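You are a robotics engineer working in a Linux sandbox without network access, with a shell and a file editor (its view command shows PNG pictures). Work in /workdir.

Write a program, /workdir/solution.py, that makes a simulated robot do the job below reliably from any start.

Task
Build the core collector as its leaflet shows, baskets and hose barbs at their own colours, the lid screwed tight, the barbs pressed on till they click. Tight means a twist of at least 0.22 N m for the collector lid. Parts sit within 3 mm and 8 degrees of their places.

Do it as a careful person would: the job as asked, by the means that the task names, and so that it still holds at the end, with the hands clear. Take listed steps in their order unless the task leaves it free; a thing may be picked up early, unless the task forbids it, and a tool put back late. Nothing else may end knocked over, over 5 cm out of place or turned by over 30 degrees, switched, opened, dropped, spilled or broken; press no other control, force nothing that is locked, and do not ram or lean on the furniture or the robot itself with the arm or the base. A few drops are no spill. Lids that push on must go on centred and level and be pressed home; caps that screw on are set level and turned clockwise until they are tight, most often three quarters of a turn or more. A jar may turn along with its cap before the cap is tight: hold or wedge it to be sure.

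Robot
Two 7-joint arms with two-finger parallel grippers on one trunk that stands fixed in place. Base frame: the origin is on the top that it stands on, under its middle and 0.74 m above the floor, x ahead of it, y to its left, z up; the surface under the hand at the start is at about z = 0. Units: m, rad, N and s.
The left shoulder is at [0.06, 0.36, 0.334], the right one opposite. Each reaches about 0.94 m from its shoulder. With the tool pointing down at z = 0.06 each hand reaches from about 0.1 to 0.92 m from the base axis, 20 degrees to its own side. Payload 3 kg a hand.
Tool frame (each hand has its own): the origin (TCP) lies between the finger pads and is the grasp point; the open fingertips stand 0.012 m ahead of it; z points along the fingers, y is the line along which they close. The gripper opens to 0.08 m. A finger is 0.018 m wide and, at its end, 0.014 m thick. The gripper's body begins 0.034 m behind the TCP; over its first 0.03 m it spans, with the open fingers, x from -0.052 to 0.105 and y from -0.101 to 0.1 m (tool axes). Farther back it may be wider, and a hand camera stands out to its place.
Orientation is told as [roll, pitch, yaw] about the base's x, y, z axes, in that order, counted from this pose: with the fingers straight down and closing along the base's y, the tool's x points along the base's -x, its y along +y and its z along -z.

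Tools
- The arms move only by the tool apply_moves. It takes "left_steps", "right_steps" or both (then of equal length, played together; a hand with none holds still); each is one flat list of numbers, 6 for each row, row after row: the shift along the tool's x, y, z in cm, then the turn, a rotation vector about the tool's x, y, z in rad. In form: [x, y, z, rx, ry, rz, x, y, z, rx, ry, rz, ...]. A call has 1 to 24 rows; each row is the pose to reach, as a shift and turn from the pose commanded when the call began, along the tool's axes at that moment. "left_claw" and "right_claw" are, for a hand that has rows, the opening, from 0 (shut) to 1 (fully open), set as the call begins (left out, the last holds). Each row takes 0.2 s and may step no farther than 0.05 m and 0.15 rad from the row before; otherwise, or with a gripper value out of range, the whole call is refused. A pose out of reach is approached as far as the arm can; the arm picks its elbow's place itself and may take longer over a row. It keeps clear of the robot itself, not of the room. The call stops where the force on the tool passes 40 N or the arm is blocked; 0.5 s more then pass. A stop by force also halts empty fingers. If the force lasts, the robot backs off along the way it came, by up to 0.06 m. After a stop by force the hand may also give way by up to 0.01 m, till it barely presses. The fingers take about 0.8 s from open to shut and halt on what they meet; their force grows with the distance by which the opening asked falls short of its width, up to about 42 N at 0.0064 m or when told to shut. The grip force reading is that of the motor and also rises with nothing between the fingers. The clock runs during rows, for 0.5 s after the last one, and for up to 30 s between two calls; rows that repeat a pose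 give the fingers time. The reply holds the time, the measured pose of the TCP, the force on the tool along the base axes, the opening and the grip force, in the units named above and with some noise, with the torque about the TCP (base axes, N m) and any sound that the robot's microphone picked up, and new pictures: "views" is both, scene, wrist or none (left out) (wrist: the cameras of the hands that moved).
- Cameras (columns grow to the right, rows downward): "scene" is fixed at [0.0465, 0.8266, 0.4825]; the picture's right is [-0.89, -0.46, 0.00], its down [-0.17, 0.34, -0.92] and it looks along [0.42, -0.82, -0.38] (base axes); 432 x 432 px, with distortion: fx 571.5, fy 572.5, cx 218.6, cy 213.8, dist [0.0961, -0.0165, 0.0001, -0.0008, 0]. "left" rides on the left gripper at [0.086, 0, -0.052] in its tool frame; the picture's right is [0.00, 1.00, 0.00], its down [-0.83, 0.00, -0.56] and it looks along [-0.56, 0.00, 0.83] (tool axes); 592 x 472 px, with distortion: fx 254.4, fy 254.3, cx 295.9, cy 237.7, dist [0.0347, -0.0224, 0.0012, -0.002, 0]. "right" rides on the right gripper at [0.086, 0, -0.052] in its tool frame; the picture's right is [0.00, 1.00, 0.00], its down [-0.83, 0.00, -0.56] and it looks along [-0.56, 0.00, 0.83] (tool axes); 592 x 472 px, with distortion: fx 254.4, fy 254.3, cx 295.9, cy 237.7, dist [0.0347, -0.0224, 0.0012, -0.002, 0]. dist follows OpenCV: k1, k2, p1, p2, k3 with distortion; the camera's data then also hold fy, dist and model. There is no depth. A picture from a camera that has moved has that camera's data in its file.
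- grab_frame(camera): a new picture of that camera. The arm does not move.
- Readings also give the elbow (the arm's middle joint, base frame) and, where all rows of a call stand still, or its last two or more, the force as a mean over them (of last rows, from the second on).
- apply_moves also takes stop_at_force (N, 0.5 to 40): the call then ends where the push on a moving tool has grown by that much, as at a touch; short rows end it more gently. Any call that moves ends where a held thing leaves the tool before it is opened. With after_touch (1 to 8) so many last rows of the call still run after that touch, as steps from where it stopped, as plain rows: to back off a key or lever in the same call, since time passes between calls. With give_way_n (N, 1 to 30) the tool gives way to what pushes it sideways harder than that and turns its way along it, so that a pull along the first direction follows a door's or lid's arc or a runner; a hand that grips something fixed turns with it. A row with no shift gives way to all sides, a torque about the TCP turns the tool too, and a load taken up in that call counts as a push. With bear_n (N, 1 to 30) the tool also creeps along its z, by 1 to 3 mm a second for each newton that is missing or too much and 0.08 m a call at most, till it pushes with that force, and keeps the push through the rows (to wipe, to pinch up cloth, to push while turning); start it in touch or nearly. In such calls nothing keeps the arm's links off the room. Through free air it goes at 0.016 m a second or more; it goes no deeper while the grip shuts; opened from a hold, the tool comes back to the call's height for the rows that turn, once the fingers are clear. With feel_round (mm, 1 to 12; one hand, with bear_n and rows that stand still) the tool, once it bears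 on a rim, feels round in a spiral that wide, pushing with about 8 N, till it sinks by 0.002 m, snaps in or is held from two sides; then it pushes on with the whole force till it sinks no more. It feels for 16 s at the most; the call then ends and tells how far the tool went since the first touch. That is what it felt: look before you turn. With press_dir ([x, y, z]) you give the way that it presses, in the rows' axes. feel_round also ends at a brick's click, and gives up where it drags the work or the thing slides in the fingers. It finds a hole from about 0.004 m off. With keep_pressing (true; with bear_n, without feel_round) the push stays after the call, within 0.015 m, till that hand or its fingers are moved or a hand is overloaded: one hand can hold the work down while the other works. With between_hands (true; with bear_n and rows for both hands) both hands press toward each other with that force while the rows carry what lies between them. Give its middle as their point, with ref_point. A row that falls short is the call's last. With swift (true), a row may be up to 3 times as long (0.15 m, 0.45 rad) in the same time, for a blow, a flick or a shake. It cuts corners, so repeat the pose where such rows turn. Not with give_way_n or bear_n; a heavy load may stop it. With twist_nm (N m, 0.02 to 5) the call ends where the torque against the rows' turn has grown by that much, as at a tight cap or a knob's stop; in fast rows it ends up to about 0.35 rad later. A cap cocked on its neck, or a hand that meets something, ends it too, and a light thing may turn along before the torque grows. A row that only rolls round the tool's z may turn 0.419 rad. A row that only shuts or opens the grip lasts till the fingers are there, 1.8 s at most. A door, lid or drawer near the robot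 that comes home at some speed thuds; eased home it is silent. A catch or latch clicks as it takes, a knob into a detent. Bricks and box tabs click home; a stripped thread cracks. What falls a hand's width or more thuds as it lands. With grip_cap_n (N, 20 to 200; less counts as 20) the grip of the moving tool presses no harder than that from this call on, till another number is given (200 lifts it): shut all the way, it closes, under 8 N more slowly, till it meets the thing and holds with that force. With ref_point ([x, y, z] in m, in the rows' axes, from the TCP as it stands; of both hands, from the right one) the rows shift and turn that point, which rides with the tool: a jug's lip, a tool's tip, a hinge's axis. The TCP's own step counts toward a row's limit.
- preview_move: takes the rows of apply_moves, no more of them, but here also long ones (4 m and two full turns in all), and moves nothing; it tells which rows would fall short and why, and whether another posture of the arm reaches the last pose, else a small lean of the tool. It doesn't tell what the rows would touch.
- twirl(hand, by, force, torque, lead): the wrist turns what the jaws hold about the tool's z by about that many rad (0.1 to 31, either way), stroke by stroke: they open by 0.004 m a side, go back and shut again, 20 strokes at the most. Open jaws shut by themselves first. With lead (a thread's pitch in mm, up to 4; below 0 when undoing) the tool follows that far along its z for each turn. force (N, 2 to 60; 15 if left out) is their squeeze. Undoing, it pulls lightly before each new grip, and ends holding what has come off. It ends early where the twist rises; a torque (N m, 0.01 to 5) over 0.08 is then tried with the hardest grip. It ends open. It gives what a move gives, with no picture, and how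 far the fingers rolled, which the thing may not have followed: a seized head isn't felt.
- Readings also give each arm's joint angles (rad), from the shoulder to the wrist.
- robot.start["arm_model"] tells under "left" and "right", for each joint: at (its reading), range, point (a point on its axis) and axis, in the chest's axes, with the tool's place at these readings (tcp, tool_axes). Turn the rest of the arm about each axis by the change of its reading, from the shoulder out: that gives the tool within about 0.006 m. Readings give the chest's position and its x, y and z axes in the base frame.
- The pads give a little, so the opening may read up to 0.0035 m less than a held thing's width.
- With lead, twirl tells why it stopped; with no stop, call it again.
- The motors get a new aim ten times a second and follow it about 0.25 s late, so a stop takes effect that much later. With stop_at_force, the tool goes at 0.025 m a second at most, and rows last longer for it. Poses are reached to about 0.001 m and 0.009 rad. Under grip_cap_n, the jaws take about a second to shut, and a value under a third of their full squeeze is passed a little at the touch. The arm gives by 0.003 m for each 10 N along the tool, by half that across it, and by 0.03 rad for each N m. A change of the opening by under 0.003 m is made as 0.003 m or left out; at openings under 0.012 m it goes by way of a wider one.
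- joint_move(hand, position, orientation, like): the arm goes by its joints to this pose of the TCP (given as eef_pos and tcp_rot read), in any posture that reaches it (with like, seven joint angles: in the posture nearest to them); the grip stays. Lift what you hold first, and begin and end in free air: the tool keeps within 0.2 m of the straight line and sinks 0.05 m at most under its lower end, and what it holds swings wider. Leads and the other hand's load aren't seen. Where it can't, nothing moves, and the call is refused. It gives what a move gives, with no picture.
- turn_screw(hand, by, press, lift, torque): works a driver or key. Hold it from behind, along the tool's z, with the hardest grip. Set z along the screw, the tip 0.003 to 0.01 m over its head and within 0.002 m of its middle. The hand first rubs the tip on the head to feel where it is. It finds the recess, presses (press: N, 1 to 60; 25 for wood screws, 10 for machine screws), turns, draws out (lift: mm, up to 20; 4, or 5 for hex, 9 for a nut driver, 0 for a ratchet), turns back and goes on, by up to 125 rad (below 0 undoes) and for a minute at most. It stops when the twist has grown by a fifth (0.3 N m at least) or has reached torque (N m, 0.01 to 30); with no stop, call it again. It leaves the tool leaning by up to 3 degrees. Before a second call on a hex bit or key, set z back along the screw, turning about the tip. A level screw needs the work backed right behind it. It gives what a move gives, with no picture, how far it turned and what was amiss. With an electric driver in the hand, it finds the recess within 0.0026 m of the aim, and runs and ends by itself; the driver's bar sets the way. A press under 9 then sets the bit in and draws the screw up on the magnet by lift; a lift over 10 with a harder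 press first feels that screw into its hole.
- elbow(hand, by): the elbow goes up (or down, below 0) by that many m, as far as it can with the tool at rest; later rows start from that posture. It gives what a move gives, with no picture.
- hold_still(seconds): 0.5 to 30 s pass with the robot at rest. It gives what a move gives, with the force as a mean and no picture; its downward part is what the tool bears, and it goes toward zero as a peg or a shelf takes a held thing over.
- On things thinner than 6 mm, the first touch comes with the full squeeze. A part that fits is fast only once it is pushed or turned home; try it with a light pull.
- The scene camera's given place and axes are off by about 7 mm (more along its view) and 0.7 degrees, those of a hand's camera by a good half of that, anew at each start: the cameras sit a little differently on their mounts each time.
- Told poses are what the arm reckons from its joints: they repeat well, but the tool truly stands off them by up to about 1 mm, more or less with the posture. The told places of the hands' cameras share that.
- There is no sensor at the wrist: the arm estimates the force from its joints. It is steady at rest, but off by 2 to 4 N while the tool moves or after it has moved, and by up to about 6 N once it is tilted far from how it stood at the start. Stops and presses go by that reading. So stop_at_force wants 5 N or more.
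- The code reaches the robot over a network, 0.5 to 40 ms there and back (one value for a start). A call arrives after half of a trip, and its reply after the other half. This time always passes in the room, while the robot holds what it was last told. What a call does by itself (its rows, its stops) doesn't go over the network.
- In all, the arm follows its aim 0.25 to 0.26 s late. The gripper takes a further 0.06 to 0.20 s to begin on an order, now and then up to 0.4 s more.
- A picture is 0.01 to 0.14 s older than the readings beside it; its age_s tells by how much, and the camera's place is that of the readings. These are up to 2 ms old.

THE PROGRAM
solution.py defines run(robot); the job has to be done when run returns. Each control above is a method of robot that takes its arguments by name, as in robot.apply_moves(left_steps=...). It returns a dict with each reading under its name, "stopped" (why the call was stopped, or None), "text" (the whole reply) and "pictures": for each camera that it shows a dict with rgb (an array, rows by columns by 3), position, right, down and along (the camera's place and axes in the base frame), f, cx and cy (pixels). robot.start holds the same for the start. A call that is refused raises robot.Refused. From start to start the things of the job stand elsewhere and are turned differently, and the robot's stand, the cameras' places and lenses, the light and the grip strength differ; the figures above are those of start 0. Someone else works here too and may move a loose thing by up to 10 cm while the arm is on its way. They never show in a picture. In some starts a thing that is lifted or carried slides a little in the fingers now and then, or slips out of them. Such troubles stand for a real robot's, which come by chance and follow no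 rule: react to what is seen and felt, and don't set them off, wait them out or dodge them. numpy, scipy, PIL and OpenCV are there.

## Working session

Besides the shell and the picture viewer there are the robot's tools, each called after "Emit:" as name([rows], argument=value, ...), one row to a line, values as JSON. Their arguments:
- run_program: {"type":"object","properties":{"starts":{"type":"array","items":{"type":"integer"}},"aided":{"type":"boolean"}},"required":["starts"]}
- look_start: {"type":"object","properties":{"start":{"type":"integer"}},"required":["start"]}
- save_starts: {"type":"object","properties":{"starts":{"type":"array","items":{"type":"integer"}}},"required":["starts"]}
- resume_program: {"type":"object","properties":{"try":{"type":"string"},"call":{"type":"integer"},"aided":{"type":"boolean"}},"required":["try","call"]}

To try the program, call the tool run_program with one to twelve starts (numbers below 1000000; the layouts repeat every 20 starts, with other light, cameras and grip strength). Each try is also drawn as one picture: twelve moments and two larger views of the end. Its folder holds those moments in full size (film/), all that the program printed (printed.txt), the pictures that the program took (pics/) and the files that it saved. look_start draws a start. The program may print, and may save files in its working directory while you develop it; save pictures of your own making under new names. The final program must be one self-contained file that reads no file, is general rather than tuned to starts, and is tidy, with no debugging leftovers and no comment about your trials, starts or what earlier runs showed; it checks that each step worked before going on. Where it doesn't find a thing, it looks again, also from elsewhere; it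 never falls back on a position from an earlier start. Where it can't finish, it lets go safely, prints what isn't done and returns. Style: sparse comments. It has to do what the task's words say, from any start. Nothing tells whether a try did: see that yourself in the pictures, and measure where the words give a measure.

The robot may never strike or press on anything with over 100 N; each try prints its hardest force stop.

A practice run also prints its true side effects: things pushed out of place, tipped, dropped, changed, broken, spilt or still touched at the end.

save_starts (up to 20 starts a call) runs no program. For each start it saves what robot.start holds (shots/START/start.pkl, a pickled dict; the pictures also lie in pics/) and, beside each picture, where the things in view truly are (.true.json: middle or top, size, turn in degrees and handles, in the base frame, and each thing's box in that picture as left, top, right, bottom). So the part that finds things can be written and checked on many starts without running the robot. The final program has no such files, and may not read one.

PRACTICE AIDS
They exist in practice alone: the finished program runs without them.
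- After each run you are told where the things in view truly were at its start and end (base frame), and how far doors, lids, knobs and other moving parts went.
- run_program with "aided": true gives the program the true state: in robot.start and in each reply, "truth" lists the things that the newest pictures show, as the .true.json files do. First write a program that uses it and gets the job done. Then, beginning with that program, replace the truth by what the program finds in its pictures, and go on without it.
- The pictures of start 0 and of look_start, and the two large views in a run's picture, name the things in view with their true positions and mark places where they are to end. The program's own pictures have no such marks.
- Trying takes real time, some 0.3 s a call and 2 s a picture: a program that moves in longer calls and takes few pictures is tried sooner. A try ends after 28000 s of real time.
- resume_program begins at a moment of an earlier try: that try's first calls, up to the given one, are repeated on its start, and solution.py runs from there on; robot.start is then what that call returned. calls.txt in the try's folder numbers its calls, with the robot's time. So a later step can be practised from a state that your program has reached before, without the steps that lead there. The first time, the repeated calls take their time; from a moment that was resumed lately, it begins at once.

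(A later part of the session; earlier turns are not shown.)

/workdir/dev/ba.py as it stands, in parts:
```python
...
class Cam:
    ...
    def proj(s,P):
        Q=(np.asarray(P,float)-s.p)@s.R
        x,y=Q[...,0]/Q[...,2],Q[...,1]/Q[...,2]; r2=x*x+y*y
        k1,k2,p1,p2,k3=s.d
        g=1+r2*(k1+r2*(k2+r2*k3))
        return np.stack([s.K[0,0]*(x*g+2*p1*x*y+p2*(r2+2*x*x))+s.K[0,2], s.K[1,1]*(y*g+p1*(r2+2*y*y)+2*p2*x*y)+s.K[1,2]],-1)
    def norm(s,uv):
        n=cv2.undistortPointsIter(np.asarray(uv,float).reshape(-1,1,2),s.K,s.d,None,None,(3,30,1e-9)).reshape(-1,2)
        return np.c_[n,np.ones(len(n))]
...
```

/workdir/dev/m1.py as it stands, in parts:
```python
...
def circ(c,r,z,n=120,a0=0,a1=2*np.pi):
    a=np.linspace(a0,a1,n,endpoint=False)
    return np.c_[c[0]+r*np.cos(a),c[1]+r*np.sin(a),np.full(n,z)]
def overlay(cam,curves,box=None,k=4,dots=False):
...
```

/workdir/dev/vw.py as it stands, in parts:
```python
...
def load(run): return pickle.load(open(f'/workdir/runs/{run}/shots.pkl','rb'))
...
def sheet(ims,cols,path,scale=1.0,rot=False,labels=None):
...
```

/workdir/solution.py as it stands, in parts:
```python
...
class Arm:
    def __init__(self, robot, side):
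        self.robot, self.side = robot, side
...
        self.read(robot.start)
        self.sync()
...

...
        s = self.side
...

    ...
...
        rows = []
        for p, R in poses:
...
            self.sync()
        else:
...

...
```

```bash
cd /workdir; python3 - <<'EOF'
import pickle,numpy as np
from scipy.spatial.transform import Rotation as Rot
ms=[]
for s in range(20):
    d=pickle.load(open(f'shots/{s}/start.pkl','rb'))
    for c in ('left','right'):
        p=d['pictures'][c]; Rt=Rot.from_euler('xyz',d[c+'_tcp_rot']).as_matrix()@np.diag([-1,1,-1])
        Ra=np.array(d['arm_model'][c]['tool_axes']).T
        Rc=np.array([p['right'],p['down'],p['along']]).T
        ms.append(np.r_[Rt.T@(p['position']-d[c+'_eef_pos']),Rot.from_matrix(Rt.T@Rc).as_rotvec(),Rot.from_matrix(Ra.T@Rc).as_rotvec()])
ms=np.array(ms); np.set_printoptions(precision=5,suppress=True); print(ms.mean(0),ms.std(0),sep='\n'); print(Rot.from_rotvec(ms.mean(0)[3:6]).as_matrix())
EOF
cat > dev/motion.py <<'EOF'
import math

import cv2
import numpy as np
from scipy.ndimage import map_coordinates
from scipy.spatial.transform import Rotation

UP = np.array([0.0, 0.0, 1.0])
DOWNWARD = np.diag([-1.0, 1.0, -1.0])


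class Trouble(Exception):
    pass


def turn(v):
    return cv2.Rodrigues(np.asarray(v, float))[0]


def turn_of(R):
    return Rotation.from_matrix(R).as_rotvec()


def unit(v):
    v = np.asarray(v, float)
    return v / np.maximum(np.linalg.norm(v, axis=-1, keepdims=True), 1e-12)


def wrap(a):
    return (a + math.pi) % (2 * math.pi) - math.pi


def heading(a):
    return np.array([math.cos(a), math.sin(a), 0.0])


def at_height(p, z):
    return np.array([p[0], p[1], z])


def tool_axes(yaw, pitch=0.0, roll=0.0):
    return turn([0, 0, yaw]) @ turn([0, pitch, 0]) @ turn([roll, 0, 0]) @ DOWNWARD


class Arm:
    def __init__(self, robot, side):
        self.robot, self.side = robot, side
        self.sign = 1 if side == "left" else -1
        model, chest = robot.start["arm_model"][side], np.array(robot.start["chest position"])
        self.shoulder = np.array(model["point"][0]) + chest
        self.read(robot.start)
        self.sync()
        self.claw = 1.0

    def read(self, reply):
        s = self.side
        self.reply = reply
        self.p = np.array(reply[s + "_eef_pos"], float)
        self.R = Rotation.from_euler("xyz", reply[s + "_tcp_rot"]).as_matrix() @ DOWNWARD
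        self.force = np.array(reply[s + "_ft_force"], float)
        self.moment = np.array(reply[s + "_moment"], float)
        self.width = reply[s + "_width"]
        self.q = np.array(reply[s + "_joint angles"], float)

    def sync(self):
        self.aim_p, self.aim_R = self.p.copy(), self.R.copy()

    def bearing(self, p):
        return math.atan2(p[1] - self.shoulder[1], p[0] - self.shoulder[0])

    def span(self, p):
        return math.hypot(p[0] - self.shoulder[0], p[1] - self.shoulder[1])

    def unwind(self, p, yaw):
        middle = self.bearing(p) - self.sign * 0.785
        return middle + wrap(yaw - middle)

    def yaw_of(self, p, R):
        return self.unwind(p, math.atan2(-R[0, 1], R[1, 1]))

    def play(self, poses, opening=None, **options):
        rows = []
        for p, R in poses:
            rows += [*(100 * self.aim_R.T @ (p - self.aim_p)), *turn_of(self.aim_R.T @ R)]
        if opening is not None:
            options[self.side + "_claw"] = float(np.clip(opening / 0.08, 0, 1))
        reply = self.robot.apply_moves(**{self.side + "_steps": [float(v) for v in rows]}, **options)
        self.read(reply)
        self.short = "out of reach" in reply["text"]
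        self.stopped = reply["stopped"]
        if self.stopped or self.short or "bear_n" in options or "give_way_n" in options:
            self.sync()
        else:
            self.aim_p, self.aim_R = poses[-1][0].copy(), poses[-1][1].copy()
        return not (self.stopped or self.short)

    def path(self, p, R, step, swing=0.12):
        p0, R0 = self.aim_p, self.aim_R
        spin = self.yaw_of(p, R) - self.yaw_of(p0, R0)
        rest = turn_of(R0.T @ turn([0, 0, -spin]) @ R)
        n = max(1, math.ceil(np.linalg.norm(p - p0) / step - 1e-6), math.ceil((abs(spin) + np.linalg.norm(rest)) / swing))
        return [(p0 + (p - p0) * t, turn([0, 0, spin * t]) @ R0 @ turn(rest * t)) for t in np.arange(1, n + 1) / n]

    def move(self, p, R=None, step=0.03, opening=None, rest=0, swing=0.12, **options):
        poses = self.path(np.array(p, float), self.aim_R if R is None else R, step, swing)
        poses += poses[-1:] * rest
        for i in range(0, len(poses), 24):
            if not self.play(poses[i:i + 24], opening, **options):
                return False
        return True

    def grip(self, opening, **options):
        self.play([(self.aim_p, self.aim_R)] * 2, opening, **options)
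        return self.width

    def park(self):
        self.move(at_height(self.aim_p, max(self.aim_p[2], 0.3)))
        self.move([0.44, self.sign * 0.42, 0.32], tool_axes(0.2 * self.sign))
        self.move([0.33, self.sign * 0.70, 0.32], tool_axes(0.9 * self.sign))
EOF
cat > dev/e3.py <<'EOF'

import pickle
def run(robot):
    L, R = Arm(robot, "left"), Arm(robot, "right")
    shots = []
    T = {t["name"]: t for t in robot.start["truth"]}
    def snap(a, tag):
        r = robot.grab_frame(camera=a.side)
        T.update({t["name"]: t for t in r["truth"]})
        shots.append((tag, a.side, r["pictures"][a.side], {k: v for k, v in a.reply.items() if k not in ("pictures", "truth")}, dict(T)))
        print(len(shots)-1, tag, np.round(a.p,4), np.round(a.p-a.aim_p,4), a.q, a.force)
    def mv(a, p, Rr=None, **kw):
        if not a.move(p, Rr, **kw):
            print(a.reply["text"][-300:]); pickle.dump(shots, open("shots.pkl", "wb")); raise SystemExit
    def at(a, tag, target, rel, back, z, pitch=0.0, roll=0.0, yaw=None):
        yaw = a.bearing(target) + rel if yaw is None else yaw
        mv(a, at_height(np.array(target) - back * heading(yaw), z), tool_axes(yaw, pitch, roll), rest=1, step=0.025)
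        snap(a, tag)
    def up(a, z=0.16):
        mv(a, at_height(a.aim_p, z))
    C = lambda n: np.array(T[n]["centre"])
    def cupviews(a):
        at(a, "ov", np.array([0.33, -0.1 * a.sign, 0]), 0, 0, 0.30, yaw=0)
        cup = C("collector cup")
        for rel in (0, -1.2 * a.sign, -2.4 * a.sign, 1.2 * a.sign):
            at(a, "cup", cup, rel, -0.02, 0.14)
        at(a, "cup", cup, 0, -0.02, 0.23)
        at(a, "cup", cup, 0, -0.0, 0.15, pitch=0.5)
        at(a, "cup", cup, 0, -0.02, 0.15, pitch=0.25, roll=0.4)
        at(a, "cup", cup, 0, -0.02, 0.15, pitch=0.25, roll=-0.4)
        at(a, "cup", cup, 0, 0.0, 0.11)
        for w in (0.04, 0.017, 0.0):
            a.grip(w); snap(a, "fing")
        p = cup + [-0.02, -0.115 * a.sign, 0]
        mv(a, at_height(p, 0.11), tool_axes(-1.57 * a.sign))
        return cup
    R.park(); L.park()
    mv(R, [0.44, -0.42, 0.32], tool_axes(0))
    cup = cupviews(R); R.grip(0.08)
    up(R)
    s = C("sieve disc")
    for rel, back, z in ((0, 0, 0.14), (0, -0.05, 0.08), (0, 0, 0.07), (-1.0, 0.02, 0.07)):
        at(R, "sieve", s, rel, back, z)
    up(R)
    s = C("basket carousel")
    for rel, back, z in ((0, 0, 0.14), (0, -0.03, 0.08), (0, 0.02, 0.08), (-1.0, 0.02, 0.08)):
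        at(R, "car", s, rel, back, z)
    up(R)
    s = C("vacuum hose barb")
    for rel, back, z in ((0, 0, 0.10), (0, -0.03, 0.08), (0.8, -0.03, 0.08), (-0.8, 0.0, 0.08)):
        at(R, "barb", s, rel, back, z)
    up(R, 0.3); R.park()
    mv(L, [0.44, 0.42, 0.32], tool_axes(0))
    cupviews(L); L.grip(0.08)
    up(L)
    s = C("seal ring")
    for rel, back, z in ((0, 0, 0.14), (0, -0.02, 0.09), (1.0, 0.02, 0.08)):
        at(L, "ring", s, rel, back, z)
    up(L)
    s = C("collector lid")
    for rel, back, z in ((0, 0, 0.15), (0, -0.04, 0.10), (0, 0.02, 0.09), (1.0, 0.0, 0.09), (1.0, 0.06, 0.085), (-0.6, 0.06, 0.085)):
        at(L, "lid", s, rel, back, z)
    up(L)
    s = C("probe hose barb")
    for rel, back, z in ((0, 0, 0.10), (0, -0.03, 0.08), (-0.8, -0.03, 0.08), (0.8, 0.0, 0.08)):
        at(L, "barb", s, rel, back, z)
    up(L)
    # touch the spindle's top
    L.grip(0.0)
    mv(L, at_height(cup, 0.16), tool_axes(L.bearing(cup)))
    mv(L, at_height(cup, 0.088), step=0.01)
    ok = L.move(at_height(cup, 0.074), step=0.0006, stop_at_force=6)
    print("TOUCH", L.p, L.force, L.reply["text"][-400:])
    up(L, 0.3)
    pickle.dump(shots, open("shots.pkl", "wb"))
EOF
cat dev/motion.py dev/e3.py > solution.py
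```

```text
[ 0.0868  -0.00015 -0.05208 -0.46786 -0.46754  1.51985 -0.46777 -0.46759
  1.51995]
[0.00102 0.00084 0.0006  0.00111 0.00149 0.00094 0.00096 0.00142 0.00076]
[[-0.00006 -0.82697 -0.56225]
 [ 1.      -0.00018  0.00016]
 [-0.00023 -0.56225  0.82697]]
```

Emit:
run_program(starts=[1,6], aided=true)

```text
start 1: the program ran to its end; ended at 171 s after 132 calls; force stops 0; side effects: none; picture: runs/004_start1/film.png
truly, at the start (base frame, m): sieve disc middle [0.242, 0.153, 0.019], turned 157.0 degrees; basket carousel middle [0.407, 0.237, 0.02], turned -82.0 degrees; red core basket middle [0.39, -0.02, 0.031], turned -90.0 degrees; orange core basket middle [0.422, 0.107, 0.031], turned 47.0 degrees; yellow core basket middle [0.433, -0.114, 0.031], turned -132.0 degrees; green core basket middle [0.39, 0.06, 0.031], turned -90.0 degrees; blue core basket middle [0.39, -0.06, 0.031], turned -90.0 degrees; purple core basket middle [0.39, 0.02, 0.031], turned -90.0 degrees; seal ring middle [0.265, -0.205, 0.012], turned -90.0 degrees; collector lid middle [0.425, -0.205, 0.035], turned -90.0 degrees; vacuum hose barb middle [0.45, 0.03, 0.025], turned -90.0 degrees; probe hose barb middle [0.45, -0.03, 0.025], turned -90.0 degrees; yellow sorting bin middle [0.6, 0.395, 0.028], turned -90.0 degrees; core collector leaflet middle [0.62, 0.0, 0.133], turned -90.0 degrees; grey sorting bin middle [0.6, -0.395, 0.028], turned -90.0 degrees; blue sorting bin middle [0.6, 0.55, 0.028], turned -90.0 degrees
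truly, at the end (base frame, m): sieve disc middle [0.305, 0.133, 0.019], turned 157.0 degrees; basket carousel middle [0.407, 0.237, 0.02], turned -82.0 degrees; red core basket middle [0.39, -0.02, 0.031], turned -90.0 degrees; orange core basket middle [0.422, 0.107, 0.031], turned 47.0 degrees; yellow core basket middle [0.433, -0.114, 0.031], turned -131.0 degrees; green core basket middle [0.39, 0.06, 0.031], turned -90.0 degrees; blue core basket middle [0.39, -0.06, 0.031], turned -90.0 degrees; purple core basket middle [0.39, 0.02, 0.031], turned -90.0 degrees; seal ring middle [0.265, -0.205, 0.012], turned -90.0 degrees; collector lid middle [0.425, -0.205, 0.035], turned -90.0 degrees; vacuum hose barb middle [0.45, 0.03, 0.025], turned -90.0 degrees; probe hose barb middle [0.45, -0.03, 0.025], turned -90.0 degrees; collector cup middle [0.27, 0.0, 0.038], turned -90.0 degrees; core collector board middle [0.345, 0.0, 0.009], turned -90.0 degrees; core collector leaflet middle [0.62, 0.0, 0.133], turned -90.0 degrees; teal sorting bin middle [0.6, -0.55, 0.028], turned -90.0 degrees
55  0.389  0.112] [0.  0.6 0.5]
35 fing [ 0.2702 -0.0005  0.1101] [ 0.0002 -0.0005  0.0001] [ 0.391  0.105  0.621  2.67  -0.155  0.389  0.112] [0.  0.8 0.4]
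36 fing [ 0.2702 -0.0005  0.1101] [ 0.0002 -0.0005  0.0001] [ 0.391  0.105  0.621  2.67  -0.155  0.389  0.112] [0.  0.7 0.4]
37 fing [ 0.2702 -0.0005  0.11  ] [ 0.0002 -0.0005  0.    ] [ 0.391  0.105  0.621  2.67  -0.155  0.389  0.112] [-0.2  0.6  0.5]
38 ring [ 0.265  -0.2055  0.1399] [ 0.     -0.0005 -0.0001] [ 0.675  0.496  0.567  2.011 -0.384  0.744  0.255] [-0.1  0.  -0.3]
39 ring [ 0.2722 -0.2242  0.0897] [ 0.0004 -0.0004 -0.0003] [ 0.723  0.648  0.52   1.918 -0.478  0.705  0.305] [0.2 0.4 0.7]
40 ring [ 0.2454 -0.2012  0.0802] [-0.0001 -0.0006  0.0002] [ 0.916  0.548  0.33   2.053 -0.314  0.585  1.243] [0.4 0.7 0.5]
41 lid [ 0.4258 -0.2046  0.1497] [ 0.0008  0.0004 -0.0003] [ 0.621  0.637  0.431  1.703 -0.33   0.874  0.195] [-1.   1.5  0.7]
42 lid [ 0.4467 -0.2385  0.0998] [ 0.      0.0001 -0.0002] [ 0.691  0.833  0.386  1.494 -0.368  0.887  0.199] [-0.1  0.4  0. ]
43 lid [ 0.4148 -0.1881  0.09  ] [0.0006 0.0001 0.    ] [ 0.634  0.688  0.394  1.792 -0.374  0.735  0.232] [0.1 0.2 0.4]
44 lid [ 0.4253 -0.2048  0.09  ] [0.0003 0.0002 0.    ] [ 0.798  0.705  0.222  1.707 -0.208  0.752  1.127] [ 0.3  0.4 -0.3]
45 lid [ 0.3649 -0.2051  0.0847] [-0.0001  0.0001 -0.0003] [ 0.857  0.639  0.23   1.847 -0.216  0.679  1.216] [0.5 0.8 0.5]
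46 lid [ 0.4265 -0.1447  0.0848] [-0.0001  0.0003 -0.0002] [ 0.457  0.658  0.504  1.911 -0.485  0.693 -0.342] [ 0.2  0.4 -0.4]
47 barb [ 0.4495 -0.0299  0.1001] [-0.0005  0.0001  0.0001] [ 0.384  0.421  0.386  2.211 -0.302  0.553  0.215] [ 0.5  1.2 -0.2]
48 barb [ 0.471  -0.0517  0.0796] [-0.0002 -0.0005 -0.0004] [ 0.396  0.539  0.379  2.086 -0.363  0.576  0.25 ] [ 0.5  1.  -0.3]
49 barb [ 0.4495 -0.06    0.08  ] [-0.0001 -0.      0.    ] [ 0.276  0.56   0.531  2.108 -0.503  0.595 -0.424] [0.8 0.9 0.1]
50 barb [ 0.4501 -0.0304  0.08  ] [ 0.0001 -0.0004  0.    ] [ 0.546  0.449  0.225  2.208 -0.209  0.501  0.951] [ 1.  -0.1  0.2]
TOUCH [ 2.70e-01 -1.00e-04  8.03e-02] [0.4 0.2 0.7]  2.449, -0.251, 1.042, 0.199]
right_elbow: [-0.0089, -0.3881, 0.6519]
left joints allow a turn about the tool's z of: [4.363, -2.094]
chest position: [0.0001, 0.0001, 0.3341]
chest axes: [[1.0, 0.0, 0.0], [0.0, 1.0, 0.0], [0.0, 0.0, 1.0]]
stopped in row 18 (left hand): the force on the tool changed by as much as was asked; the commanded pose now lies on the row's line, as far along as the tool got

start 6: the program ran to its end; ended at 173 s after 132 calls; force stops 0; side effects: none; picture: runs/004_start6/film.png
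truly, at the start (base frame, m): sieve disc middle [0.231, 0.207, 0.019], turned -176.0 degrees; basket carousel middle [0.398, 0.275, 0.02], turned -162.0 degrees; red core basket middle [0.39, 0.03, 0.031], turned -90.0 degrees; orange core basket middle [0.351, 0.159, 0.031], turned 85.0 degrees; yellow core basket middle [0.283, -0.062, 0.031], turned -96.0 degrees; green core basket middle [0.39, 0.11, 0.031], turned -90.0 degrees; blue core basket middle [0.39, -0.01, 0.031], turned -90.0 degrees; purple core basket middle [0.39, 0.07, 0.031], turned -90.0 degrees; collector lid middle [0.425, -0.155, 0.035], turned -90.0 degrees; vacuum hose barb middle [0.455, 0.108, 0.017], turned 160.0 degrees; probe hose barb middle [0.431, 0.048, 0.017], turned 171.0 degrees; core collector leaflet middle [0.62, 0.05, 0.133], turned -90.0 degrees; grey sorting bin middle [0.6, -0.345, 0.028], turned -90.0 degrees; yellow sorting bin middle [0.6, 0.445, 0.028], turned -90.0 degrees; core collector board middle [0.345, 0.05, 0.009], turned -90.0 degrees; collector cup middle [0.27, 0.05, 0.038], turned -90.0 degrees
truly, at the end (base frame, m): sieve disc middle [0.231, 0.207, 0.019], turned -176.0 degrees; basket carousel middle [0.398, 0.275, 0.02], turned -162.0 degrees; red core basket middle [0.39, 0.03, 0.031], turned -90.0 degrees; orange core basket middle [0.351, 0.159, 0.031], turned 85.0 degrees; green core basket middle [0.39, 0.11, 0.031], turned -90.0 degrees; blue core basket middle [0.39, -0.01, 0.031], turned -90.0 degrees; purple core basket middle [0.39, 0.07, 0.031], turned -90.0 degrees; collector lid middle [0.425, -0.155, 0.035], turned -90.0 degrees; vacuum hose barb middle [0.454, 0.106, 0.016], turned -119.0 degrees; probe hose barb middle [0.431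, 0.046, 0.016], turned -103.0 degrees; collector cup middle [0.27, 0.05, 0.038], turned -90.0 degrees; core collector board middle [0.345, 0.05, 0.009], turned -90.0 degrees; core collector leaflet middle [0.62, 0.05, 0.133], turned -90.0 degrees
2  0.04   0.337 -0.03 ] [ 0.  -2.2  2.6]
35 fing [0.27   0.0507 0.1093] [ 0.      0.0007 -0.0007] [ 0.052 -0.016  0.93   2.812  0.04   0.337 -0.03 ] [ 0.  -2.2  2.5]
36 fing [0.2699 0.0505 0.1101] [-0.0001  0.0005  0.0001] [ 0.054 -0.019  0.93   2.81   0.049  0.339 -0.035] [-0.2 -2.4  2.5]
37 fing [0.2699 0.0505 0.1101] [-0.0001  0.0005  0.0001] [ 0.054 -0.019  0.93   2.81   0.049  0.339 -0.035] [ 0.  -2.5  2.2]
38 ring [ 0.2495 -0.2492  0.1395] [-0.0005  0.0008 -0.0005] [ 0.621  0.656  0.716  1.845 -0.56   0.857  0.349] [ 0.9 -0.5  0.8]
39 ring [ 0.2553 -0.2685  0.0901] [-0.0006  0.0006  0.0001] [ 0.684  0.798  0.661  1.744 -0.639  0.831  0.38 ] [ 1.1 -0.1  2. ]
40 ring [ 0.231  -0.2447  0.0799] [ 0.0003 -0.     -0.0001] [ 0.836  0.672  0.48   1.892 -0.469  0.686  1.325] [ 1.1 -0.7  1.8]
41 lid [ 0.4251 -0.1547  0.1501] [0.0001 0.0003 0.0001] [ 0.382  0.572  0.62   1.883 -0.443  0.827  0.278] [-1.7 -2.4  1.6]
42 lid [ 0.4473 -0.1873  0.0996] [-0.0008  0.0003 -0.0004] [ 0.482  0.761  0.543  1.698 -0.506  0.829  0.297] [ 1.8 -1.   1.9]
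43 lid [ 0.4134 -0.1386  0.0901] [-0.      0.0001  0.0001] [ 0.394  0.642  0.576  1.957 -0.534  0.7    0.344] [ 1.6 -1.7  1.5]
44 lid [ 0.4251 -0.155   0.0901] [0.0001 0.     0.0001] [ 0.595  0.63   0.377  1.885 -0.347  0.693  1.22 ] [-1.1 -0.4  0.9]
45 lid [ 0.3652 -0.1576  0.0847] [ 0.0001  0.0001 -0.0003] [ 0.654  0.571  0.384  2.011 -0.356  0.625  1.318] [ 3.3 -0.9  1.7]
46 lid [ 0.4241 -0.0947  0.0849] [ 0.0001  0.0003 -0.0001] [ 0.206  0.632  0.686  2.059 -0.642  0.672 -0.236] [ 0.5 -0.5  1.4]
47 barb [0.4307 0.0485 0.1   ] [-0.0003  0.0005  0.    ] [ 0.044  0.312  0.604  2.44  -0.391  0.469  0.278] [ 1.8 -3.3  1.4]
48 barb [0.4541 0.0296 0.08  ] [0.0001 0.0009 0.    ] [ 0.113  0.431  0.534  2.323 -0.469  0.485  0.328] [ 0.8 -1.3  0.9]
49 barb [0.4331 0.0184 0.08  ] [-0.      0.0003  0.    ] [-0.023  0.468  0.698  2.339 -0.632  0.515 -0.318] [ 1.3 -0.1  0.5]
50 barb [0.4314 0.0486 0.0799] [ 0.0004  0.0006 -0.0001] [ 0.257  0.337  0.394  2.436 -0.33   0.41   1.038] [ 1.3 -2.5  1.1]
TOUCH [0.2702 0.0508 0.0802] [ 0.3 -2.4  1.2] , 2.449, -0.25, 1.038, 0.197]
right_elbow: [-0.0079, -0.3879, 0.6519]
left joints allow a turn about the tool's z of: [4.538, -1.92]
chest position: [0.0001, -0.0001, 0.3339]
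chest axes: [[1.0, 0.0, 0.0], [0.0, 1.0, 0.0], [0.0, 0.0, 1.0]]
stopped in row 16 (left hand): the force on the tool changed by as much as was asked; the commanded pose now lies on the row's line, as far along as the tool got
```

```bash
cd /workdir/dev; cat > m3.py <<'EOF'
from m2 import *
np.set_printoptions(precision=2,suppress=True,linewidth=200)
for run_ in ('004_start1','004_start6'):
    s=load(run_)
    for i in list(range(0,13))+[14,18,22]+list(range(25,35))+[38,42]:
        sh=s[i]; cam=Cam(sh[2]); last=sh[3]; Rt=Rot.from_euler('xyz',last[sh[1]+'_tcp_rot']).as_matrix()@np.diag([-1,1,-1])
        Rn=np.array([[0,-0.8269,-0.5624],[1,0,0],[0,-0.5624,0.8269]])
        d=cam.p0-last[sh[1]+'_eef_pos']-Rt@[0.086,0,-0.052]
        if run_=='004_start1': print(i,sh[0],sh[1],'base',d*1e3,'tool',Rt.T@d*1e3,Rot.from_matrix(Rt.T@cam.R0@Rn.T).as_rotvec()*1e3,sh[2]['age_s'])
    names='tx ty tz rx ry rz cx cy rin rout zrim rfl zfl'.split()
    for side,ids in (('right',range(0,10)),('left',range(25,35))):
        c=s[-1][4]['collector cup']['centre']
        x=np.r_[np.zeros(6),c[0],c[1],.054,.058,.056,.066,.040]
        pics=[s[i][2] for i in ids]
        import io,contextlib
        with contextlib.redirect_stdout(io.StringIO()):
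            for k in range(3): x=run(pics,x,list(range(8)),names)
        print(run_,side); b=io.StringIO()
        with contextlib.redirect_stdout(b): x=run(pics,x,list(range(13)),names)
        print('\n'.join(b.getvalue().split('\n')[:2]))
        np.save(f'cal_{run_}_{side}.npy',x)
EOF
python3 m3.py
```

```text
0 ov right base [-1.8  -0.16  0.47] tool [ 1.8  -0.16 -0.48] [-0.06  0.56  1.68] 0.044
1 cup right base [-1.93 -0.44  0.77] tool [ 1.35  1.44 -0.78] [ 0.14 -0.7   1.2 ] 0.028
2 cup right base [-1.03 -0.21  0.6 ] tool [-0.48  0.94 -0.6 ] [ 0.2  -0.78  0.74] 0.046
3 cup right base [-1.25 -0.02  0.43] tool [-1.2  -0.36 -0.43] [-0.47  1.24 -0.14] 0.04
4 cup right base [-1.87  0.05  0.5 ] tool [ 1.86 -0.24 -0.5 ] [ 0.58 -0.64  0.55] 0.03
5 cup right base [-1.67 -0.51  0.47] tool [ 1.28  1.19 -0.48] [-0.16 -0.95  0.38] 0.024
6 cup right base [-1.96 -0.12  0.94] tool [ 1.41  1.63 -0.31] [-0.35 -0.26  0.56] 0.019
7 cup right base [-1.51 -0.3   0.64] tool [1.15 1.2  0.11] [-0.57 -0.38  0.86] 0.037
8 cup right base [-1.62 -0.34  0.58] tool [ 1.21  1.03 -0.75] [-0.04  0.16  1.64] 0.022
9 cup right base [-1.62 -0.29  0.47] tool [ 1.06  1.26 -0.47] [ 0.68 -0.68  1.19] 0.04
10 fing right base [-1.62 -0.29  0.57] tool [ 1.06  1.26 -0.57] [ 0.82 -0.53  1.27] 0.025
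11 fing right base [-1.62 -0.49  0.57] tool [ 1.23  1.16 -0.57] [ 0.51 -0.28  1.34] 0.021
12 fing right base [-1.62 -0.49  0.57] tool [ 1.23  1.16 -0.57] [ 0.51 -0.24  1.34] 0.05
14 sieve right base [-1.42 -0.38  0.97] tool [ 0.83  1.21 -0.98] [-0.78  0.3   0.39] 0.037
18 car right base [-2.02 -0.36  0.16] tool [ 1.33  1.57 -0.16] [ 0.57 -1.32  0.43] 0.019
22 barb right base [-2.05 -0.31  0.56] tool [ 1.67  1.22 -0.56] [ 1.13 -1.23  1.38] 0.044
25 ov left base [-1.01 -0.18 -0.34] tool [ 1.01 -0.18  0.35] [-0.95 -1.06  1.07] 0.051
26 cup left base [-1.05  0.15 -0.34] tool [ 0.66 -0.83  0.35] [ 0.22 -0.33  0.13] 0.025
27 cup left base [-0.86  0.01 -0.36] tool [-0.53 -0.68  0.36] [-0.37  1.06  1.62] 0.042
28 cup left base [-0.39 -0.29 -0.4 ] tool [-0.29  0.39  0.4 ] [-0.38 -0.2   0.02] 0.036
29 cup left base [-1.32 -0.34 -0.4 ] tool [ 1.36 -0.13  0.4 ] [-0.35 -0.49 -0.49] 0.05
30 cup left base [-1.02  0.16 -0.24] tool [ 0.66 -0.8   0.24] [-1.1   0.44  1.51] 0.034
31 cup left base [-1.28 -0.11 -0.21] tool [ 0.38 -1.16  0.45] [-1.01  0.63  0.06] 0.019
32 cup left base [-0.79 -0.02 -0.04] tool [ 0.36 -0.69 -0.15] [-0.16 -0.13  1.07] 0.027
33 cup left base [-1.13 -0.   -0.1 ] tool [ 0.53 -0.81  0.6 ] [-1.98  0.89  0.72] 0.045
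34 cup left base [-0.95  0.28 -0.2 ] tool [ 0.73 -0.68  0.2 ] [-1.23 -0.31  1.77] 0.03
38 ring left base [-0.86  0.19 -0.36] tool [ 0.47 -0.74  0.36] [-0.43  1.25  0.62] 0.035
42 lid left base [-0.94 -0.08 -0.1 ] tool [ 0.45 -0.84  0.1 ] [-0.78  1.17  0.99] 0.04
004_start1 right
med 0.12797416234052195 2569
tx=-3.59(0.05) ty=-1.56(0.06) tz=-4.92(0.04) rx=5.14(0.23) ry=2.01(0.27) rz=6.75(0.20) cx=268.47(0.01) cy=-0.09(0.01) rin=53.92(0.02) rout=57.92(0.03) zrim=54.32(0.05) rfl=65.92(0.03) zfl=38.31(0.10)
004_start1 left
med 0.12080213633233403 2655
tx=-0.10(0.05) ty=-3.64(0.05) tz=-3.60(0.04) rx=3.18(0.22) ry=1.66(0.26) rz=-4.39(0.20) cx=269.30(0.01) cy=-0.00(0.01) rin=53.98(0.02) rout=57.91(0.03) zrim=53.37(0.05) rfl=65.95(0.03) zfl=37.29(0.09)
004_start6 right
med 0.11099424942582282 2717
tx=3.55(0.05) ty=1.67(0.05) tz=-3.13(0.04) rx=-6.58(0.20) ry=-3.11(0.25) rz=-10.18(0.18) cx=268.99(0.01) cy=51.30(0.01) rin=53.88(0.02) rout=57.85(0.03) zrim=54.36(0.05) rfl=65.89(0.03) zfl=38.32(0.09)
004_start6 left
med 0.14594516002191477 2769
tx=-1.01(0.04) ty=-0.05(0.06) tz=-1.30(0.04) rx=-6.34(0.25) ry=0.06(0.22) rz=2.71(0.16) cx=269.21(0.01) cy=51.60(0.01) rin=54.00(0.02) rout=57.94(0.03) zrim=53.32(0.05) rfl=65.94(0.03) zfl=37.13(0.09)
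```

```bash
cd /workdir/dev; cat > m4.py <<'EOF'
from m2 import *
import io,contextlib
np.set_printoptions(precision=2,suppress=True,linewidth=200)
Rn=np.array([[0,-0.8269,-0.5624],[1,0,0],[0,-0.5624,0.8269]])
def fixpic(sh,mode):
    pic=dict(sh[2]); last=sh[3]; Rt=Rot.from_euler('xyz',last[sh[1]+'_tcp_rot']).as_matrix()@np.diag([-1,1,-1])
    if mode==1: Rt=Cam(pic).R0@Rn.T
    if mode>=1: pic['position']=last[sh[1]+'_eef_pos']+Rt@[0.086,0,-0.052]
    if mode==2: pic['right'],pic['down'],pic['along']=(Rt@Rn).T
    return pic
names='tx ty tz rx ry rz cx cy rin rout zrim rfl zfl'.split()
if __name__=='__main__':
  for run_,side,ids in [(r,a,b) for r in ('004_start1','004_start6') for a,b in (('right',range(0,10)),('left',range(25,35)))]+[('003_start0','right',list(range(11))+[15])]:
    s=load(run_)
    for mode in (0,1,2):
        c=(0.27,0.05 if run_[-1]=='6' else 0)
        x=np.r_[np.zeros(6),c[0],c[1],.054,.058,.054,.066,.038]
        pics=[fixpic(s[i],mode) for i in ids]
        with contextlib.redirect_stdout(io.StringIO()):
            for k in range(3): x=run(pics,x,list(range(8)),names)
        b=io.StringIO()
        with contextlib.redirect_stdout(b): x=run(pics,x,list(range(8))+[10,12],names)
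        print(run_,side,mode,' '.join(b.getvalue().split('\n')[:2]))
        if mode==1: np.save(f'cal_{run_}_{side}.npy',x)
EOF
python3 m4.py | sed 's/([0-9.]*)//g'
```

```text
004_start1 right 0 med 0.13207405637172231 2584 tx=-3.63 ty=-1.67 tz=-5.03 rx=4.77 ry=2.15 rz=6.85 cx=268.47 cy=-0.09 zrim=54.19 zfl=38.16
004_start1 right 1 med 0.1274644314678326 2583 tx=-3.69 ty=-1.86 tz=-5.32 rx=5.42 ry=2.61 rz=4.86 cx=269.91 cy=-0.10 zrim=53.61 zfl=37.66
004_start1 right 2 med 0.13110915268682058 2561 tx=-3.66 ty=-1.68 tz=-5.28 rx=6.42 ry=2.31 rz=5.78 cx=269.89 cy=-0.11 zrim=53.56 zfl=37.67
004_start1 left 0 med 0.12162267233699552 2657 tx=-0.07 ty=-3.67 tz=-3.64 rx=3.08 ry=1.50 rz=-4.38 cx=269.30 cy=0.00 zrim=53.29 zfl=37.14
004_start1 left 1 med 0.1136353963311838 2703 tx=-0.10 ty=-4.21 tz=-3.69 rx=2.21 ry=1.43 rz=-4.44 cx=270.14 cy=0.21 zrim=53.46 zfl=37.27
004_start1 left 2 med 0.124794006721923 2672 tx=-0.11 ty=-4.33 tz=-3.76 rx=1.31 ry=1.65 rz=-3.39 cx=270.12 cy=0.15 zrim=53.55 zfl=37.27
004_start6 right 0 med 0.11243624745959074 2700 tx=3.56 ty=1.50 tz=-3.30 rx=-7.24 ry=-3.11 rz=-10.17 cx=268.99 cy=51.30 zrim=54.16 zfl=38.15
004_start6 right 1 med 0.11255660332573884 2701 tx=3.82 ty=1.49 tz=-3.46 rx=-5.84 ry=-4.16 rz=-11.01 cx=269.68 cy=49.84 zrim=53.66 zfl=37.68
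004_start6 right 2 med 0.11125517461196908 2725 tx=3.58 ty=1.85 tz=-3.51 rx=-3.58 ry=-2.69 rz=-10.15 cx=269.83 cy=49.72 zrim=53.62 zfl=37.83
004_start6 left 0 med 0.14601541180570649 2801 tx=-0.98 ty=-0.04 tz=-1.34 rx=-6.27 ry=-0.13 rz=2.68 cx=269.20 cy=51.60 zrim=53.29 zfl=36.98
004_start6 left 1 med 0.14718440149533327 2736 tx=-0.50 ty=-0.28 tz=-1.40 rx=-5.05 ry=-2.37 rz=2.66 cx=269.84 cy=50.69 zrim=53.52 zfl=37.32
004_start6 left 2 med 0.14105404161922538 2781 tx=-0.69 ty=0.37 tz=-1.55 rx=-2.14 ry=-1.32 rz=2.45 cx=270.01 cy=50.53 zrim=53.66 zfl=37.66
003_start0 right 0 med 0.15900819349659262 2791 tx=-2.31 ty=-0.38 tz=1.66 rx=-2.93 ry=-4.77 rz=2.53 cx=271.32 cy=1.37 zrim=53.43 zfl=37.17
003_start0 right 1 med 0.15095793963121387 2774 tx=-2.38 ty=-0.32 tz=0.81 rx=-2.80 ry=-4.54 rz=2.48 cx=270.45 cy=0.20 zrim=53.68 zfl=37.45
003_start0 right 2 med 0.16121976510280595 2758 tx=-2.32 ty=0.04 tz=0.24 rx=-2.84 ry=-4.94 rz=2.33 cx=270.36 cy=0.27 zrim=54.33 zfl=38.05
```

```bash
cd /workdir/dev; cat > m5.py <<'EOF'
from m4 import *
def cams_of(run_):
    s=load(run_); out=[]
    for sh in s:
        out.append(Cam(fixpic(sh,1),np.load(f'cal_{run_}_{sh[1]}.npy')[:6]))
    return s,out
def crop(cam,P,half,k):
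    u=cam.proj(np.array([P]))[0]; x0,y0=int(max(0,min(592-2*half,u[0]-half))),int(max(0,min(472-2*half,u[1]-half)))
    return [x0,y0,x0+2*half,y0+2*half]
if __name__=='__main__':
    s,C=cams_of('004_start1'); s6,C6=cams_of('004_start6')
    ims=[]
    for i in (22,24,48,50):
        n='vacuum hose barb' if i<25 else 'probe hose barb'; c=s[i][4][n]['centre']
        cur=[circ(c,.0085,.008,24),circ(c,.0085,.026,24),circ(c,.003,.041,12)]
        ims.append(overlay(C[i],cur,crop(C[i],c,40,6),6))
    for i in (22,23,24,21,47,48,49,50):
        n='vacuum hose barb' if i<25 else 'probe hose barb'; c=s6[i][4][n]['centre']
        ims.append(overlay(C6[i],[np.array([c])],crop(C6[i],c,40,6),6))
    sheet(ims,4,'/workdir/v/a.png')
    ims=[]
    for i in (42,43,44,45):
        c=np.array(s[i][4]['collector lid']['centre'])
        cur=[circ(c,.0645,.008),circ(c,.0645,.044),circ(c,.015,.062,40),circ(c,.015,.044,40),circ(c+[0,.045,0],.01,.044,30),circ(c-[0,.045,0],.01,.044,30),circ(c+[0,.045,0],.003,.054,12),circ(c-[0,.045,0],.003,.054,12)]
        ims.append(overlay(C[i],cur,crop(C[i],c,150,3),3))
    sheet(ims,2,'/workdir/v/b.png')
EOF
python3 m5.py
```

```text
(no output)
```

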